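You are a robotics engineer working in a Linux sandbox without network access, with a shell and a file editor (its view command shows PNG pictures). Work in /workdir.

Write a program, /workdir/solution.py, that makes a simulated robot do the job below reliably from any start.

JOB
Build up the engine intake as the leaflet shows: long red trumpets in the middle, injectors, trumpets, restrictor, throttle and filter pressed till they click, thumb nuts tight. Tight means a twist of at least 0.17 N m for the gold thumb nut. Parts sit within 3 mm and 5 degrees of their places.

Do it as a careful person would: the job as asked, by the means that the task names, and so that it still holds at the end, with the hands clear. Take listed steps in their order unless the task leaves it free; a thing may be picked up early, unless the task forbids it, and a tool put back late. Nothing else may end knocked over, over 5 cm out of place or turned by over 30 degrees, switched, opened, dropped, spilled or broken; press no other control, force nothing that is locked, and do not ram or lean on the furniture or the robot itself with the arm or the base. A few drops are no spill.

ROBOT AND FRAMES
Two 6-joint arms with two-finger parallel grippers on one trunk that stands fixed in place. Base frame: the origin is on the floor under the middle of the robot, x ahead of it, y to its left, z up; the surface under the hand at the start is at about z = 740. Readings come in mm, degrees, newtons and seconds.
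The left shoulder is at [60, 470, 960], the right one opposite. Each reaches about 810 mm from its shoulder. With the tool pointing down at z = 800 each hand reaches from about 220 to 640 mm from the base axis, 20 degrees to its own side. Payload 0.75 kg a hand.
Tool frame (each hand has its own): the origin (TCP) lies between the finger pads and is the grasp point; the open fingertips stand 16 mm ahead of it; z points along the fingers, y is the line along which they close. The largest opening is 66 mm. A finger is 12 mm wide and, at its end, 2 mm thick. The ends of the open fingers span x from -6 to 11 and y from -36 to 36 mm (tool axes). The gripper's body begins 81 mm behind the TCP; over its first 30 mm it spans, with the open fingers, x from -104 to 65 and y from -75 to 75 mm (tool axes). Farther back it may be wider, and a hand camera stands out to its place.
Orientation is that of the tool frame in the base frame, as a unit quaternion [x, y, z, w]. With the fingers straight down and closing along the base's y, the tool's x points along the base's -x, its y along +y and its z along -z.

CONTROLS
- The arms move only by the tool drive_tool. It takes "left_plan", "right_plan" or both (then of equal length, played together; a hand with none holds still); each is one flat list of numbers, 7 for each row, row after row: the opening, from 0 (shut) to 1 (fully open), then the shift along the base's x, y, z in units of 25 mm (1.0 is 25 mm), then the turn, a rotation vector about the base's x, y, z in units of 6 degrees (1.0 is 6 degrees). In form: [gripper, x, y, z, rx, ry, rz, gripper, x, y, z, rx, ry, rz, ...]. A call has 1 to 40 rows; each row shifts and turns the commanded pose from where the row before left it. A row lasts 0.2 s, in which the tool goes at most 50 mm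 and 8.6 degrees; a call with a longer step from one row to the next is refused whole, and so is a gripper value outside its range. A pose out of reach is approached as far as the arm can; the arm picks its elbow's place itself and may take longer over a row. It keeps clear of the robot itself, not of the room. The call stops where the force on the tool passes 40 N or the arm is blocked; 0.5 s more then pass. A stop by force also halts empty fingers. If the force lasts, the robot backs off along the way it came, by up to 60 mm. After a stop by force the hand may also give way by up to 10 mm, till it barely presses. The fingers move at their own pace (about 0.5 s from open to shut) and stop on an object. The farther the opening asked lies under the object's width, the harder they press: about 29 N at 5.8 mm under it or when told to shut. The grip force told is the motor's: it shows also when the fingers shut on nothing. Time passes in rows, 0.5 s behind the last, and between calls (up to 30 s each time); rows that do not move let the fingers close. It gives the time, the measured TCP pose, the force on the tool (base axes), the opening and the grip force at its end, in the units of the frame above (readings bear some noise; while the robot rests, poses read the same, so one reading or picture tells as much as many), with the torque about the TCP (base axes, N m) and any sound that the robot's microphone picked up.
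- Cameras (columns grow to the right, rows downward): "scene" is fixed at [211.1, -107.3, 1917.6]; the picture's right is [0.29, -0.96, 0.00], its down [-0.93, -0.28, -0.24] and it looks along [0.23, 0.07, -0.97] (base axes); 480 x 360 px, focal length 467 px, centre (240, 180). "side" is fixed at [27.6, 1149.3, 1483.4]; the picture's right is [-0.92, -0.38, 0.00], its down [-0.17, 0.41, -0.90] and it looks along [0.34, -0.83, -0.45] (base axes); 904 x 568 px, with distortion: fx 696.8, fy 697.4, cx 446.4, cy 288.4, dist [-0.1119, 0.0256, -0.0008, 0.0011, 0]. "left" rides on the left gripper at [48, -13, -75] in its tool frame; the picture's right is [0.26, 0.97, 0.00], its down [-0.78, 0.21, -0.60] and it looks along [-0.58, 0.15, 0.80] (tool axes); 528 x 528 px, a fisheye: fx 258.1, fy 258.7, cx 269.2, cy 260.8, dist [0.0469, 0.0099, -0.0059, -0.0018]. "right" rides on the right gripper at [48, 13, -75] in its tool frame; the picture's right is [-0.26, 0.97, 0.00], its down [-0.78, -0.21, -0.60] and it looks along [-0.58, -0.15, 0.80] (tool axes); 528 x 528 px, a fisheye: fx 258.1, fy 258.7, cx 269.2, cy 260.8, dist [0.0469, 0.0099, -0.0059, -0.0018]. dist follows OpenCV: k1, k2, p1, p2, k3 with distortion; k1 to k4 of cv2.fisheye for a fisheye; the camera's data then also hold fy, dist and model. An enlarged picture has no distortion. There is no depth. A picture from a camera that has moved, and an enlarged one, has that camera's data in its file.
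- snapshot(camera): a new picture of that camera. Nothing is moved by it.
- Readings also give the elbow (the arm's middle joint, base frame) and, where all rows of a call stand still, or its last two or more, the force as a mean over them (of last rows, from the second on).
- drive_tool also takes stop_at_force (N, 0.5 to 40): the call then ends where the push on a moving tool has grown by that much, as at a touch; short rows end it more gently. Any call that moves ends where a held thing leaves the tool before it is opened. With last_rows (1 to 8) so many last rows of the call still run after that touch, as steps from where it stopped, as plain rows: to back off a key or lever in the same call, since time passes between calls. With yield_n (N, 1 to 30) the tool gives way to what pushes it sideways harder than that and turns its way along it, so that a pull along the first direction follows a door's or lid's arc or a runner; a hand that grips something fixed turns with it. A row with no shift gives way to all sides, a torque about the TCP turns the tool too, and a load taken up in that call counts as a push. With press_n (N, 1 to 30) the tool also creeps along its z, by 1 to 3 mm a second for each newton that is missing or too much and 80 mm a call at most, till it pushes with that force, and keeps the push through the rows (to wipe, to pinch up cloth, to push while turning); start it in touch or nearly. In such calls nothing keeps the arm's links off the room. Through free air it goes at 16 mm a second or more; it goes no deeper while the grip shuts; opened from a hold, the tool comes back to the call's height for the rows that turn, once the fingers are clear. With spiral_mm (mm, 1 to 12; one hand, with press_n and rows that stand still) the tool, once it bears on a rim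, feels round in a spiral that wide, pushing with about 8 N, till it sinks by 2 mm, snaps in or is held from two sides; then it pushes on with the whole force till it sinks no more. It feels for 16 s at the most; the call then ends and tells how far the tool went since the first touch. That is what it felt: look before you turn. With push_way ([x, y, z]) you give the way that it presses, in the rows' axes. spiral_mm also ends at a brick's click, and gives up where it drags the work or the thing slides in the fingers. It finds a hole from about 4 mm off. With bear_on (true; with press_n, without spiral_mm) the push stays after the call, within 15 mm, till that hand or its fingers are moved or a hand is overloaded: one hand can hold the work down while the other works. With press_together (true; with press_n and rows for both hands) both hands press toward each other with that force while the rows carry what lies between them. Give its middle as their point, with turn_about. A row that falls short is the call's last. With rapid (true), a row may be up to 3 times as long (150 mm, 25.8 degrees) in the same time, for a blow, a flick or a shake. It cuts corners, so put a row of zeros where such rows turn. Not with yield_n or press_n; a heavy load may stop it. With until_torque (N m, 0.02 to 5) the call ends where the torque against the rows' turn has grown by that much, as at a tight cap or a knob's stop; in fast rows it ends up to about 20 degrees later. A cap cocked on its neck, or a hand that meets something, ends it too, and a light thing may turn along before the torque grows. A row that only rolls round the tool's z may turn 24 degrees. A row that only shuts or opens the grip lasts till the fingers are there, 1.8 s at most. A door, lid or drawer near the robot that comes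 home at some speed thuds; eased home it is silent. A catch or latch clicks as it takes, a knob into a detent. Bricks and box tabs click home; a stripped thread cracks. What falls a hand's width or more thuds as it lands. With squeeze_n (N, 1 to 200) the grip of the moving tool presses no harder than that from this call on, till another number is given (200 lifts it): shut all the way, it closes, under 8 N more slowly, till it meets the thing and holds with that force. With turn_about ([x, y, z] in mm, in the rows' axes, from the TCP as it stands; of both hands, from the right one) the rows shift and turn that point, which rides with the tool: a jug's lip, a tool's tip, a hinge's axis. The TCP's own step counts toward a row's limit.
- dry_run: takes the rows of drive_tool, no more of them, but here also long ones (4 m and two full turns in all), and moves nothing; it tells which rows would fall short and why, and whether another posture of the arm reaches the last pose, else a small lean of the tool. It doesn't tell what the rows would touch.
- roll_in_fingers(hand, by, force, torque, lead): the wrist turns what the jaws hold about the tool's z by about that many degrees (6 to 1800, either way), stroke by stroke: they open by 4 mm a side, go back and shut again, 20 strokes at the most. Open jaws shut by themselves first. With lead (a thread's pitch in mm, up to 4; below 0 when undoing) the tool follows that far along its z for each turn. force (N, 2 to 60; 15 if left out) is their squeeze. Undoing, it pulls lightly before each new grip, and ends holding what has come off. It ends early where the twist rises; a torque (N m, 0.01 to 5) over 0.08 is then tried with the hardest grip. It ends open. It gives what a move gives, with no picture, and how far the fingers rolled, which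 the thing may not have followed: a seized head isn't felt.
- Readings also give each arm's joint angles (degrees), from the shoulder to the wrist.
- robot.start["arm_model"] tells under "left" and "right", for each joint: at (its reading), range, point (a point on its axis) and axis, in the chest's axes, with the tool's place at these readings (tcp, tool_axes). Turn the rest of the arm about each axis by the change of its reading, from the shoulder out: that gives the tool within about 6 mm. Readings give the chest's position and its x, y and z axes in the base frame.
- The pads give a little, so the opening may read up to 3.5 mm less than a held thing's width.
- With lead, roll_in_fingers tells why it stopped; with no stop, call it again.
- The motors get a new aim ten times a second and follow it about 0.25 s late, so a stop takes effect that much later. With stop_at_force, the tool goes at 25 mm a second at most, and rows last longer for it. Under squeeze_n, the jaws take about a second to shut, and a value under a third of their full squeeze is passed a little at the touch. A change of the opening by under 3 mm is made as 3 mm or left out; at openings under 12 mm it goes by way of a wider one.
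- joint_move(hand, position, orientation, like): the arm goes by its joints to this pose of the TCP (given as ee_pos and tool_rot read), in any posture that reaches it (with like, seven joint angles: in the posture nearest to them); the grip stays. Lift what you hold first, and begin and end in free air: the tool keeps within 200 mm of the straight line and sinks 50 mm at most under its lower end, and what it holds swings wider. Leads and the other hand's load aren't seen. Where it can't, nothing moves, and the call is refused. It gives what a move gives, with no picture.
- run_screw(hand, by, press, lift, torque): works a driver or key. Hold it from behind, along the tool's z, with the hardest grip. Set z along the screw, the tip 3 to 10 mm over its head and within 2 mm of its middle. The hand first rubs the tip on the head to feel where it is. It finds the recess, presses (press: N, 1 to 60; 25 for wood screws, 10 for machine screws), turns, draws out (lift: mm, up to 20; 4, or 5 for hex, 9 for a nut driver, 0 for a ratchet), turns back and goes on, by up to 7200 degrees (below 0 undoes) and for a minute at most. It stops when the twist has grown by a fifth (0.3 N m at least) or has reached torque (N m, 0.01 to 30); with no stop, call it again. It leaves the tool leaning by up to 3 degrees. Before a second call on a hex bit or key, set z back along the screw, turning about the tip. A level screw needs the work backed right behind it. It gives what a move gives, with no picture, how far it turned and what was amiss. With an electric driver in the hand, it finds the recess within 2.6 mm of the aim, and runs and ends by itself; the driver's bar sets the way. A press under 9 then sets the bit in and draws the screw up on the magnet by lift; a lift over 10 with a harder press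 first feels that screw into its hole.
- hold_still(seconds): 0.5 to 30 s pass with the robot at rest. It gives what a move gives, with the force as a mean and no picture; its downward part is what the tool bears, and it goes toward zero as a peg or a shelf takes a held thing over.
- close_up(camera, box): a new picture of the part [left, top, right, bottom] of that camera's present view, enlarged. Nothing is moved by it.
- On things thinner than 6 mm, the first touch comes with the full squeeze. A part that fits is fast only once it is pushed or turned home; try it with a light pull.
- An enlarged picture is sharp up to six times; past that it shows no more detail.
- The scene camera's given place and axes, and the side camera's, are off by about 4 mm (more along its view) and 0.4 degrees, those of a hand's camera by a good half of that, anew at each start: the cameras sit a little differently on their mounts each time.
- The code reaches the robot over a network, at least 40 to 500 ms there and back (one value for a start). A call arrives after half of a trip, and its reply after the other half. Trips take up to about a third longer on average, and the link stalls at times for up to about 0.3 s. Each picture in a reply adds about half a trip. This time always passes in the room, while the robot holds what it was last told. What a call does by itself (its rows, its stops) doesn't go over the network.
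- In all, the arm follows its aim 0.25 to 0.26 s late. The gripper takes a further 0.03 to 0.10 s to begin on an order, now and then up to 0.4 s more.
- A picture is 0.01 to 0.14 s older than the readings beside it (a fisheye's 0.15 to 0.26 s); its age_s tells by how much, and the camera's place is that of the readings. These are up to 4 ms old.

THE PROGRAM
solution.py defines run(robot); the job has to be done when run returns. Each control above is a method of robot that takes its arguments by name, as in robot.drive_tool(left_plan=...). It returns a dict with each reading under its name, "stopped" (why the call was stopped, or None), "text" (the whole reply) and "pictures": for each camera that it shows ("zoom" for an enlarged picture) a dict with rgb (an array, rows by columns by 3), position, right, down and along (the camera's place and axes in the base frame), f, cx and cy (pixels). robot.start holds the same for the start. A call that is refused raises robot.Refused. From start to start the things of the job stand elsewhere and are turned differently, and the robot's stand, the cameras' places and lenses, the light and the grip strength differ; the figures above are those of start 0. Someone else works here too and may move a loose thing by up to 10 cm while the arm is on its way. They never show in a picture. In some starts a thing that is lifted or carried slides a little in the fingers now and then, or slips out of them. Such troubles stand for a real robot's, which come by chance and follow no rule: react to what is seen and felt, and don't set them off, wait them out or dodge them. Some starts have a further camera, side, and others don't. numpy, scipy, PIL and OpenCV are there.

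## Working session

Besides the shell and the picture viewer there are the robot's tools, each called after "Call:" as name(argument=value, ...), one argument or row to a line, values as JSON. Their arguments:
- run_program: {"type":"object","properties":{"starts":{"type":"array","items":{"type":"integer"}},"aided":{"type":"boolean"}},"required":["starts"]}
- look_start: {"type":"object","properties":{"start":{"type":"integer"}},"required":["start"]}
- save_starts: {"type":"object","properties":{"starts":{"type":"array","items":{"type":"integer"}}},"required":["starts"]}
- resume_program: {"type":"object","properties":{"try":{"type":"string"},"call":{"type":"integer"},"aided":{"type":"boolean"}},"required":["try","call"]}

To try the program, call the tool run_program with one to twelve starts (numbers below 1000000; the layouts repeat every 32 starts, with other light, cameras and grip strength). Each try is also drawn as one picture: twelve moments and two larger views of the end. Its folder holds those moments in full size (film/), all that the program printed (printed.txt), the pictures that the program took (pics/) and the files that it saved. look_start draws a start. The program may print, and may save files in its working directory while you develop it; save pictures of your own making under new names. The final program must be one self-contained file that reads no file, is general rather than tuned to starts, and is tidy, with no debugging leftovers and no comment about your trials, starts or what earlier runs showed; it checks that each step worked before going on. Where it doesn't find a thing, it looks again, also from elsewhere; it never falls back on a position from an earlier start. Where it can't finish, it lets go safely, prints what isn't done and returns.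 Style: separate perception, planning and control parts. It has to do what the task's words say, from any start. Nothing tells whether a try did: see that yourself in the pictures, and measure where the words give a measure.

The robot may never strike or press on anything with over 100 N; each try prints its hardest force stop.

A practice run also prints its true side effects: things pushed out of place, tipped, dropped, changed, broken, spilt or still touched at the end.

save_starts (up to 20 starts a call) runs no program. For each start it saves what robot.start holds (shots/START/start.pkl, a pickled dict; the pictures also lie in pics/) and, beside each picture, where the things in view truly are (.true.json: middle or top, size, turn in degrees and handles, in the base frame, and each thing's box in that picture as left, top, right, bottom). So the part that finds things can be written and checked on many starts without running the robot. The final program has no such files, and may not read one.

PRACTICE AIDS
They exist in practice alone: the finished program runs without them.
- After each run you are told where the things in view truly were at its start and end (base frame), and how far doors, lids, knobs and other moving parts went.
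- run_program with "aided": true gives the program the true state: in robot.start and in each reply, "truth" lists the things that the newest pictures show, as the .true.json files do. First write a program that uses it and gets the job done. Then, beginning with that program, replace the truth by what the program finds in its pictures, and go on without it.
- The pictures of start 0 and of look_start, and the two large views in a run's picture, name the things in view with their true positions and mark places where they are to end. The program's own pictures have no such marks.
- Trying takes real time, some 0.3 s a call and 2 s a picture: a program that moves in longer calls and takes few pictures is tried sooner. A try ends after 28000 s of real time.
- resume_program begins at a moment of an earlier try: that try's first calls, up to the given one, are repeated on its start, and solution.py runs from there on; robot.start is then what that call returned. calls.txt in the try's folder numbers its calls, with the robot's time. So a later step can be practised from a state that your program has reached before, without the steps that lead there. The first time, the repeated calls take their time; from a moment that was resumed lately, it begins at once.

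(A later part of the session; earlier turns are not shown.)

View /workdir/start0/pics/000_side.png

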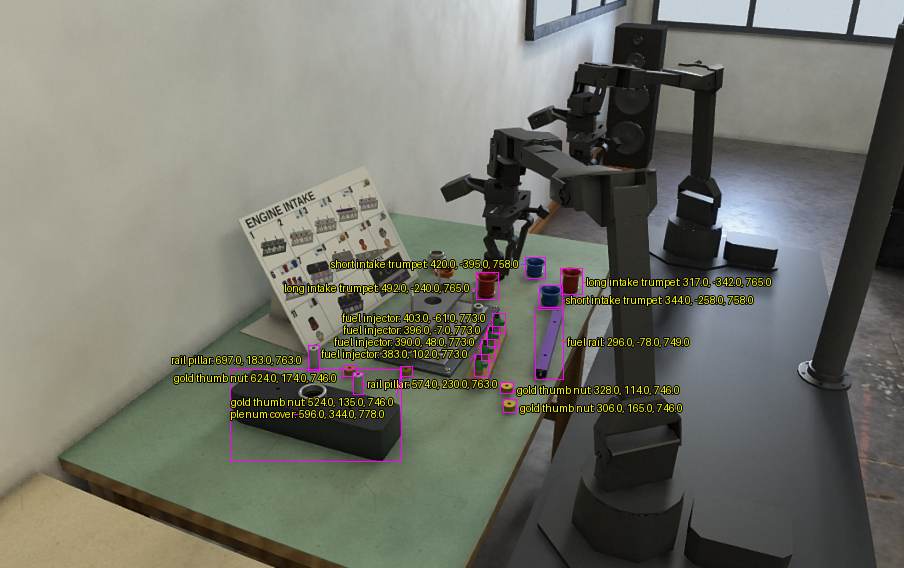

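```bash
cd /workdir && grep -v ' fit ' runs/019_start0/log.txt | cut -c1-170 | head -150; ls runs/019_start0 runs/019_start0/keep
```

```text
 235    0.0 ===== thumb nut [-78. -70.  78.]
 235    0.0 PLAN 0.9 right lean 25 pick 65 place 71 [334. 113.] [ 482. -105.  818.]
 242  423.2 load [-0.1  1.5 -0.3] tilt 0.2 open 20.5 T [326.0, 116.0] z[786.0, 799.0] yaw -94.0 tilt 0
 244  427.5 load [-0.   1.5 -0.4] tilt 0.1 open 20.5 T [477.0, -105.0] z[842.0, 855.0] yaw -88.0 tilt 0
 252  438.6 goal [ 0.  0.  0. -0.  0.  0.]
 252  438.6 hover off [ 1.  -0.1 16.   0.3  0.1 14.7] Fz -0.5 open 20.5
 253  440.6 low off [ 4.7  3.4 12.9 -0.7 -0.9 14.3] Fz 17.5 open 20.5
 254  442.6 push 4 off [ 4.3  3.2 13.2 -0.6 -0.7 14.5] Fz 8.5 open 20.5
 258  447.7 SEEN thumb nut [-0.4 -0.1 -2.4 -0.1 -0.  -0. ] T [534.0, -97.0] z[754.0, 767.0] yaw -95.0 tilt 0
 258  447.7 STROKES right [  0.   115.84 -34.16]
 260  451.2 SEEN thumb nut [ 1.2 -1.2  5.1  0.  -0.  -0.8] T [534.0, -97.0] z[754.0, 767.0] yaw -95.0 tilt 0
 265  466.1 swung r pinch [-76.9 -70.8  93.8] h -33 l 0 r -0.4 F [11.7 11.  -0.3] Mz 0.17 open 5.3 28.3
 269  474.1 SEEN thumb nut [ 0.4 -0.1  5.5 -0.   0.   0.1] T [534.0, -97.0] z[754.0, 767.0] yaw -95.0 tilt 0
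 272  486.5 swung r pinch [-75.7 -71.8  93.5] h -33 l 0 r 0.3 F [ 8.   7.1 -3.1] Mz 0.2 open 5.3 29.1
 276  494.6 SEEN thumb nut [ 0.4 -2.9  4.6  0.  -0.  -0.2] T [534.0, -97.0] z[754.0, 767.0] yaw -95.0 tilt 0
 279  505.8 swung r pinch [-79.5 -69.3  93.4] h -33 l 0 r 0.9 F [16.9 15.4 -2.7] Mz 0.18 open 5.3 29.2
 283  513.8 SEEN thumb nut [ 0.4 -4.3  4.5  0.  -0.   0. ] T [534.0, -97.0] z[754.0, 767.0] yaw -95.0 tilt 0
 285  518.7   !  {'until_torque': 0.22} row 4 (right hand): the torque grew by the amount asked; CMD=MEAS []
 285  518.7 swung r pinch [-77.2 -72.8  92.9] h 100 l 0 r -0.0 F [5.5 4.5 2.1] Mz -0.21 open 5.3 29.4
 289  523.7 ===== thumb nut [-78.  70.  78.]
 289  523.7 PLAN 0.6 left lean 25 pick -28 place -66 [629. 173.] [482.  35. 818.]
 298  544.7 load [ 1.2  1.2 -0.3] tilt 0.3 open 21.4 T [625.0, 176.0] z[783.0, 796.0] yaw -62.0 tilt 0
 300  548.7 load [ 1.2  1.2 -0.2] tilt 0.3 open 21.4 T [477.0, 35.0] z[844.0, 857.0] yaw -100.0 tilt 0
 302  552.3 goal [ 0.  0.  0. -0.  0.  0.]
 302  552.3 hover off [  0.3  -0.4  15.3   0.1   0.  -37. ] Fz 3.2 open 21.4
 304  555.9 low off [  0.8  -0.9   6.8  -0.3   0.4 -37.6] Fz 13.0 open 21.1
 305  557.7 push 4 off [  0.7  -1.1   6.9  -0.3   0.4 -38. ] Fz 10.0 open 21.1
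 309  562.7 SEEN thumb nut [ 0.2 -0.2  4.6  0.1 -0.3 -0. ] T [477.0, 35.0] z[824.0, 837.0] yaw -97.0 tilt 0
 309  562.7 STROKES left [  15.     29.13 -120.87]
 311  567.5 SEEN thumb nut [-0.4  0.1  7.3 -0.1 -0.1  5.8] T [477.0, 35.0] z[824.0, 837.0] yaw -97.0 tilt 0
 317  579.7 swung l pinch [-78.9  69.5  93.5] h -120 l 15 r 0.5 F [-17.2  13.6  -0.6] Mz 0.1 open 20.8 18.9
 321  587.7 SEEN thumb nut [-0.5  0.   6.6 -0.1 -0.1  8.3] T [477.0, 35.0] z[823.0, 836.0] yaw 126.0 tilt 0
 324  596.0 swung l pinch [-78.6  69.3  94.2] h -121 l 15 r 0.1 F [-17.3  14.3   0.7] Mz 0.07 open 20.8 18.4
 328  604.2 SEEN thumb nut [-0.5 -0.   6.3 -0.1 -0.1 12.4] T [477.0, 35.0] z[823.0, 836.0] yaw -10.0 tilt 0
 330  611.7 swung l pinch [-79.3  68.5  94.6] h -121 l 15 r 0.7 F [-16.1  13.8   0.5] Mz 0.06 open 21.7 22.0
 334  619.7 SEEN thumb nut [-0.4  0.1  5.8 -0.1 -0.1  6.1] T [477.0, 35.0] z[823.0, 836.0] yaw -156.0 tilt 0
 336  627.0 swung l pinch [-78.2  70.2  92.9] h -121 l 15 r 0.6 F [-14.5  11.9  -0.6] Mz 0.1 open 21.4 21.8
 340  635.0 SEEN thumb nut [-0.6  0.1  5.4 -0.1 -0.1  7.7] T [477.0, 35.0] z[822.0, 835.0] yaw 45.0 tilt 0
 343  643.4 swung l pinch [-79.   69.2  90.3] h -121 l 15 r 0.1 F [-17.1  12.5  -1.2] Mz 0.1 open 20.5 21.3
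 347  651.5 SEEN thumb nut [-0.7  0.3  5.3 -0.1 -0.1  3.3] T [477.0, 35.0] z[822.0, 835.0] yaw -99.0 tilt 0
 352  659.1   !  {'until_torque': 0.22} row 4 (left hand): the force on the tool passed its limit at 40 N (the readings are from after the stop); CMD=MEAS []
 352  659.1 swung l pinch [-80.5  69.   87.3] h 16 l 15 r 0.3 F [-11.3  16.7   1. ] Mz -0.07 open 21.7 21.2
 357  666.0 CHECKPOINT nuts_on_the_rail
 357  666.0 ===== short trumpet [  0.  105.   48.4]
 357  666.0 PLAN 4.7 right lean 40 pick 52 place 47 [ 426. -394.] [560.  70. 788.]
 366  684.8 load [ 0.3  1.1 -0.3] tilt 0.6 open 49.6 T [418.0, -397.0] z[782.0, 819.0] yaw -108.0 tilt 1
 368  690.6 load [ 0.3  1.  -0.3] tilt 0.3 open 49.6 T [555.0, 69.0] z[806.0, 843.0] yaw -113.0 tilt 0
 370  693.5 goal [ 0.  0.  0. -0.  0.  0.]
 370  693.5 hover off [-0.  -0.3 10.1  0.1 -0.1 -4.9] Fz 3.7 open 49.6
 371  695.1 low off [ 0.4  1.4  1.3 -0.4 -0.5 -4.8] Fz 5.2 open 49.6
 372  697.0 push 8 off [ 0.1  0.8  1.  -0.4 -0.3 -4.9] Fz 10.5 open 49.6
 373  698.9 push 14 off [ 0.3  0.4  0.5 -0.4 -0.2 -5.1] Fz 14.8 open 49.3
 374  701.2   !  {}  ['heard: snap']
 374  701.2 push 20 off [ -2.9  -5.2 -14.1   0.5   1.5  -4.5] Fz 16.3 open 45.9
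 378  706.4 SEEN short trumpet [ 0.1  0.5  1.  -0.1 -0.   0. ] T [555.0, 70.0] z[788.0, 824.0] yaw -114.0 tilt 0
 379  706.4 ===== long trumpet [ 0.  35.  48.4]
 379  706.4 PLAN 1.5 right lean 30 pick 78 place 43 [ 498. -240.] [560.  -0. 788.]
 387  720.8 load [-1.3  1.4 -1.1] tilt 1.1 open 50.8 T [491.0, -242.0] z[783.0, 835.0] yaw -100.0 tilt 1
 389  725.4 load [-1.3  1.4 -1.1] tilt 0.3 open 50.8 T [550.0, -2.0] z[808.0, 858.0] yaw -135.0 tilt 0
 397  737.0 goal [ 0.  0.  0. -0.  0.  0.]
 397  737.0 hover off [  0.2  -0.7   9.9   0.8   0.4 -34. ] Fz 2.0 open 48.7
 398  738.6 low off [  3.7  -3.9   0.7   0.4   0.6 -34.5] Fz 6.9 open 48.0
 399  740.5 push 8 off [  1.5  -4.2  -1.4   0.6   1.  -34.7] Fz 9.5 open 47.1
 400  742.4 push 14 off [ -5.7  -1.7  -6.5   1.4   1.4 -34.9] Fz 14.1 open 45.9
 401  744.2 push 20 off [ -8.3  -1.4  -9.6   1.7   1.5 -35. ] Fz 24.8 open 45.0
 402  745.9   !  {} row 5 (right hand): the force on the tool passed its limit at 40 N (the readings are from after the stop); CMD=MEAS []
 402  745.9 push 26 off [ -8.6  -1.2  -8.5   1.6   1.4 -35.1] Fz 1.4 open 45.0
 403  747.6   !  {} row 5 (right hand): the force on the tool passed its limit at 40 N (the readings are from after the stop); CMD=MEAS []
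 403  747.6 push 32 off [-10.2  -2.3  -8.4   1.6   1.3 -35. ] Fz 0.0 open 45.0
 407  752.6 SEEN long trumpet [-0.1  1.4  6.3  0.2  1.1 -0. ] T [551.0, -6.0] z[778.0, 848.0] yaw -130.0 tilt 69
 408  752.6 ===== long trumpet [  0.  -35.   48.4]
 408  752.6 PLAN 2.0 right lean 20 pick -34 place 49 [ 323. -341.] [560. -70. 788.]
 415  765.8 load [-1.2  1.4 -0.3] tilt 0.4 open 50.8 T [317.0, -340.0] z[784.0, 834.0] yaw -124.0 tilt 0
 417  771.3 load [-1.1  1.4 -0.2] tilt 0.3 open 50.8 T [555.0, -74.0] z[810.0, 860.0] yaw -41.0 tilt 0
 421  777.1 goal [ 0.  0.  0. -0.  0.  0.]
 421  777.1 hover off [-0.1 -0.5 11.1  0.3  0.6 82.9] Fz -1.1 open 50.8
 422  779.0 low off [ 0.5  1.4  2.3  0.3  0.1 82.8] Fz 10.0 open 50.8
 423  780.8 push 8 off [ 0.1  1.1  1.8  0.4  0.2 82.7] Fz 11.7 open 50.8
 424  782.7   !  {}  ['heard: snap']
 424  782.7 push 14 off [-0.7  0.5  0.8  0.7  0.3 82.7] Fz 15.8 open 50.8
 428  787.6 SEEN long trumpet [ 0.1  0.7  1.4 -0.2 -0.   0. ] T [555.0, -70.0] z[788.0, 838.0] yaw -42.0 tilt 0
 429  787.6 ===== short trumpet [   0.  -105.    48.4]
 429  787.6 PLAN 1.4 right lean 20 pick -24 place 33 [ 350. -258.] [ 560. -140.  788.]
 437  802.4 load [-1.2  1.3 -0.5] tilt 0.1 open 49.3 T [344.0, -256.0] z[785.0, 821.0] yaw -93.0 tilt 0
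 439  807.2 load [-0.2  1.3 -0.7] tilt 0.2 open 49.3 T [555.0, -144.0] z[810.0, 846.0] yaw -39.0 tilt 0
 442  811.7 goal [ 0.  0.  0. -0.  0.  0.]
 442  811.7 hover off [ 0.5 -0.3  9.8 -0.3  0.1 57.6] Fz 2.5 open 49.3
 443  813.4 low off [ 4.2  2.8  8.3 -1.3 -0.5 57.4] Fz 14.4 open 49.0
 444  815.2 push 8 off [ 1.8  1.8  1.  -0.8 -0.3 56.9] Fz 8.6 open 49.0
 445  817.6   !  {}  ['heard: snap']
 445  817.6 push 14 off [-1.4 -0.7 -9.2  0.1  0.2 56.8] Fz 11.5 open 45.6
 449  822.5 SEEN short trumpet [ 0.3  0.5  1.5 -0.2 -0.1  0. ] T [555.0, -140.0] z[788.0, 824.0] yaw -40.0 tilt 0
 451  825.3 CHECKPOINT trumpets
 451  825.3 ===== plenum cover [ 0.   0.  55.9]
 451  825.3 PLAN 3.2 left lean 45 pick 31 place -60 [600. 342.] [560. -35. 796.]
 464  849.9 load [ 0.9  1.  -1.7] tilt 0.6 open 45.6 T [592.0, 344.0] z[776.0, 856.0] yaw 1.0 tilt 1
 466  855.7 load [-0.5  1.4  0.4] tilt 0.8 open 45.6 T [554.0, -35.0] z[884.0, 961.0] yaw -90.0 tilt 0
 468  858.9   !  {} row 3 (left hand): the force on the tool passed its limit at 40 N (the readings are from after the stop); CMD=MEAS []
 469  860.6   !  {} row 2 (left hand): the force on the tool passed its limit at 40 N (the readings are from after the stop); CMD=MEAS []
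 471  863.0   !  {} row 2 (left hand): the force on the tool passed its limit at 40 N (the readings are from after the stop); CMD=MEAS []
 472  864.7   !  {} row 2 (left hand): the force on the tool passed its limit at 40 N (the readings are from after the stop); CMD=MEAS []
 474  867.3 goal [ 0.  0.  0. -0.  0.  0.]
 474  867.3 hover off [-1.3  0.7 67.5  0.8 -0.7 -0.1] Fz -13.5 open 45.6
 475  868.4   !  {} row 2 (left hand): the force on the tool passed its limit at 40 N (the readings are from after the stop); CMD=MEAS []
 475  868.4 low off [-1.2  2.1 64.1  0.8 -1.1 -0.4] Fz -5.5 open 45.6
 476  870.4 push 4 off [-2.7  2.4 63.1  1.  -1.2 -0.5] Fz -0.3 open 45.6
 480  875.1 SEEN plenum cover [-0.1 -0.2 -0.5  0.4 -0.3  0. ] T [556.0, -36.0] z[796.0, 872.0] yaw -90.0 tilt 0
 482  877.7 CHECKPOINT plenum_cover
 482  877.7 ===== thumb nut [  0. -70. 119.]
 482  877.7 PLAN 3.0 right lean 30 pick 68 place 36 [312. 164.] [ 560. -105.  859.]
 495  906.8 load [-2.6  1.5 -1. ] tilt 0.5 open 21.4 T [306.0, 165.0] z[788.0, 801.0] yaw -102.0 tilt 0
 497  911.5 load [-2.6  1.5 -0.9] tilt 0.4 open 21.4 T [556.0, -109.0] z[884.0, 898.0] yaw -134.0 tilt 0
 505  922.2 goal [ 0.  0.  0. -0.  0.  0.]
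 505  922.2 hover off [ -0.1   0.1  14.2   0.5   0.4 -31.7] Fz 1.3 open 21.4
 507  925.5 low off [  1.3   1.6   5.4   0.    0.  -31.5] Fz 10.2 open 20.5
 508  927.4 push 4 off [  1.2   1.6   5.5  -0.1   0.2 -31.1] Fz 8.2 open 20.5
 512  932.3 SEEN thumb nut [-0.8  0.2  6.7 -0.4  0.2  0. ] T [555.0, -105.0] z[864.0, 877.0] yaw -122.0 tilt 0
 512  932.3 STROKES right [ 20.   101.11 -28.89]
 514  936.2 SEEN thumb nut [ 0.6  0.   7.  -0.  -0.1  0.5] T [555.0, -105.0] z[864.0, 877.0] yaw -122.0 tilt 0
 518  947.1 swung r pinch [  0.4 -70.5 140. ] h -29 l 20 r -1.7 F [-12.5 -12.3  -3. ] Mz 0.0 open 22.0 22.8
 522  954.7 SEEN thumb nut [ 1.3  0.   7.   0.  -0.   0.7] T [541.0, -117.0] z[854.0, 886.0] yaw 154.0 tilt 102
 530  969.3 swung r pinch [  5.5 -79.3 137.9] h -29 l 20 r -0.6 F [-21.4 -21.    2.3] Mz 0.18 open 20.5 22.1
 534  976.9 SEEN thumb nut [1.9 0.5 7.5 0.  0.  0.1] T [556.0, -119.0] z[855.0, 877.0] yaw 137.0 tilt 18
 537  987.2 swung r pinch [  4.2 -71.3 136.4] h -28 l 20 r -1.0 F [-18.3 -17.6  -0.3] Mz 0.28 open 5.3 29.0
 541  994.7 SEEN thumb nut [ 3.3 -1.   6.4  0.  -0.   0.7] T [563.0, -131.0] z[858.0, 871.0] yaw 156.0 tilt 0
 544 1005.0 swung r pinch [  4.4 -66.8 135.9] h -29 l 20 r -0.9 F [-14.  -13.9  -0.1] Mz 0.27 open 5.6 29.1
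 548 1012.3 SEEN thumb nut [ 5.1 -2.4  5.3  0.  -0.   3.5] T [564.0, -134.0] z[858.0, 871.0] yaw 168.0 tilt 0
 551 1021.8 swung r pinch [  3.4 -67.6 137.6] h -28 l 20 r -1.3 F [-17.2 -15.    3.5] Mz 0.22 open 5.3 28.8
 555 1029.1 SEEN thumb nut [ 7.9 -2.8  4.9  0.  -0.   6.8] T [573.0, -141.0] z[858.0, 871.0] yaw 146.0 tilt 0
 558 1038.1   !  {'until_torque': 0.22} row 11 (right hand): the force on the tool passed its limit at 40 N (the readings are from after the stop); CMD=MEAS []
 558 1038.1 swung r pinch [ -1.8 -71.6 129.7] h 27 l 17 r -1.3 F [10.9  9.1  5.1] Mz -0.11 open 5.3 29.1
 562 1044.6 SEEN thumb nut [11.3 -4.6  3.9  0.  -0.   8.7] T [573.0, -141.0] z[858.0, 871.0] yaw 146.0 tilt 0
 570 1059.4 swung r pinch [ 16.4 -75.5 127.1] h -29 l 21 r 3.7 F [-10.2 -10.9   8.4] Mz 0.15 open 0.0 18.2
 574 1068.0 SEEN thumb nut [13.8 -6.   1.8 -0.  -0.   9.7] T [576.0, -141.0] z[858.0, 871.0] yaw 144.0 tilt 0
 582 1079.8   !  {'until_torque': 0.22} row 3 (right hand): the torque grew by the amount asked; CMD=MEAS []
 582 1079.8 swung r pinch [  1.6 -72.8 129.2] h 99 l 19 r 2.0 F [-16.5  -8.3  -0.4] Mz -0.24 open 5.6 28.7
 586 1084.8 ===== thumb nut [  0.  70. 119.]
 586 1084.8 PLAN 1.7 left lean 25 pick -76 place -41 [529. 134.] [560.  35. 859.]
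 594 1104.7 load [-0.9  1.2 -0. ] tilt 0.6 open 22.0 T [528.0, 134.0] z[786.0, 799.0] yaw -76.0 tilt 0
 596 1108.6 load [-0.9  1.2  0.1] tilt 0.2 open 22.0 T [551.0, 36.0] z[883.0, 896.0] yaw -41.0 tilt 0
 604 1119.4 goal [ 0.  0.  0. -0.  0.  0.]
 604 1119.4 hover off [ 1.  -0.3 13.5  0.6 -0.3 41.6] Fz 2.3 open 22.0
 606 1122.8 low off [ 0.5 -0.   5.8  0.1 -0.1 41.9] Fz 5.5 open 22.0
 607 1124.6 push 4 off [ 0.4 -0.   5.8 -0.2  0.1 42.1] Fz 11.8 open 22.0
 611 1129.6 SEEN thumb nut [0.2 0.5 5.9 0.2 1.2 0. ] T [555.0, 35.0] z[864.0, 877.0] yaw -40.0 tilt 0
 611 1129.6 STROKES left [ 40.    13.98 -96.02]
 613 1133.2 SEEN thumb nut [-0.8  0.4  6.3 -0.1 -0.   2.3] T [555.0, 35.0] z[864.0, 877.0] yaw -40.0 tilt 0
 621 1147.5 swung l pinch [ -0.6  70.  134.8] h -96 l 40 r 0.8 F [-18.3   7.6  -0.5] Mz 0.17 open 20.8 19.9
 625 1154.6 SEEN thumb nut [-0.9  0.5  5.8 -0.1 -0.   0.7] T [555.0, 35.0] z[864.0, 877.0] yaw -162.0 tilt 0
 628 1162.4 swung l pinch [ -0.9  68.9 135.1] h -97 l 40 r 1.0 F [-10.4   4.9   0.7] Mz 0.14 open 22.0 21.8
runs/019_start0:
calls.pkl
calls.txt
cp_nuts_on_the_cover.pkl
cp_nuts_on_the_rail.pkl
cp_plenum_cover.pkl
cp_restrictor.pkl
cp_throttle.pkl
cp_trumpets.pkl
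film
film.png
fits
keep
log.txt
pics
printed.txt
solution.py

runs/019_start0/keep:
0289_nuts_on_the_rail.pkl
0289_nuts_on_the_rail.png
0356_nuts_on_the_rail.pkl
0356_nuts_on_the_rail.png
0379_trumpets.pkl
0379_trumpets.png
0408_trumpets.pkl
0408_trumpets.png
0429_trumpets.pkl
0429_trumpets.png
0450_trumpets.pkl
0450_trumpets.png
0481_plenum_cover.pkl
0481_plenum_cover.png
0586_nuts_on_the_cover.pkl
0586_nuts_on_the_cover.png
0841_nuts_on_the_cover.pkl
0841_nuts_on_the_cover.png
0872_restrictor.pkl
0872_restrictor.png
0900_throttle.pkl
0900_throttle.png
```

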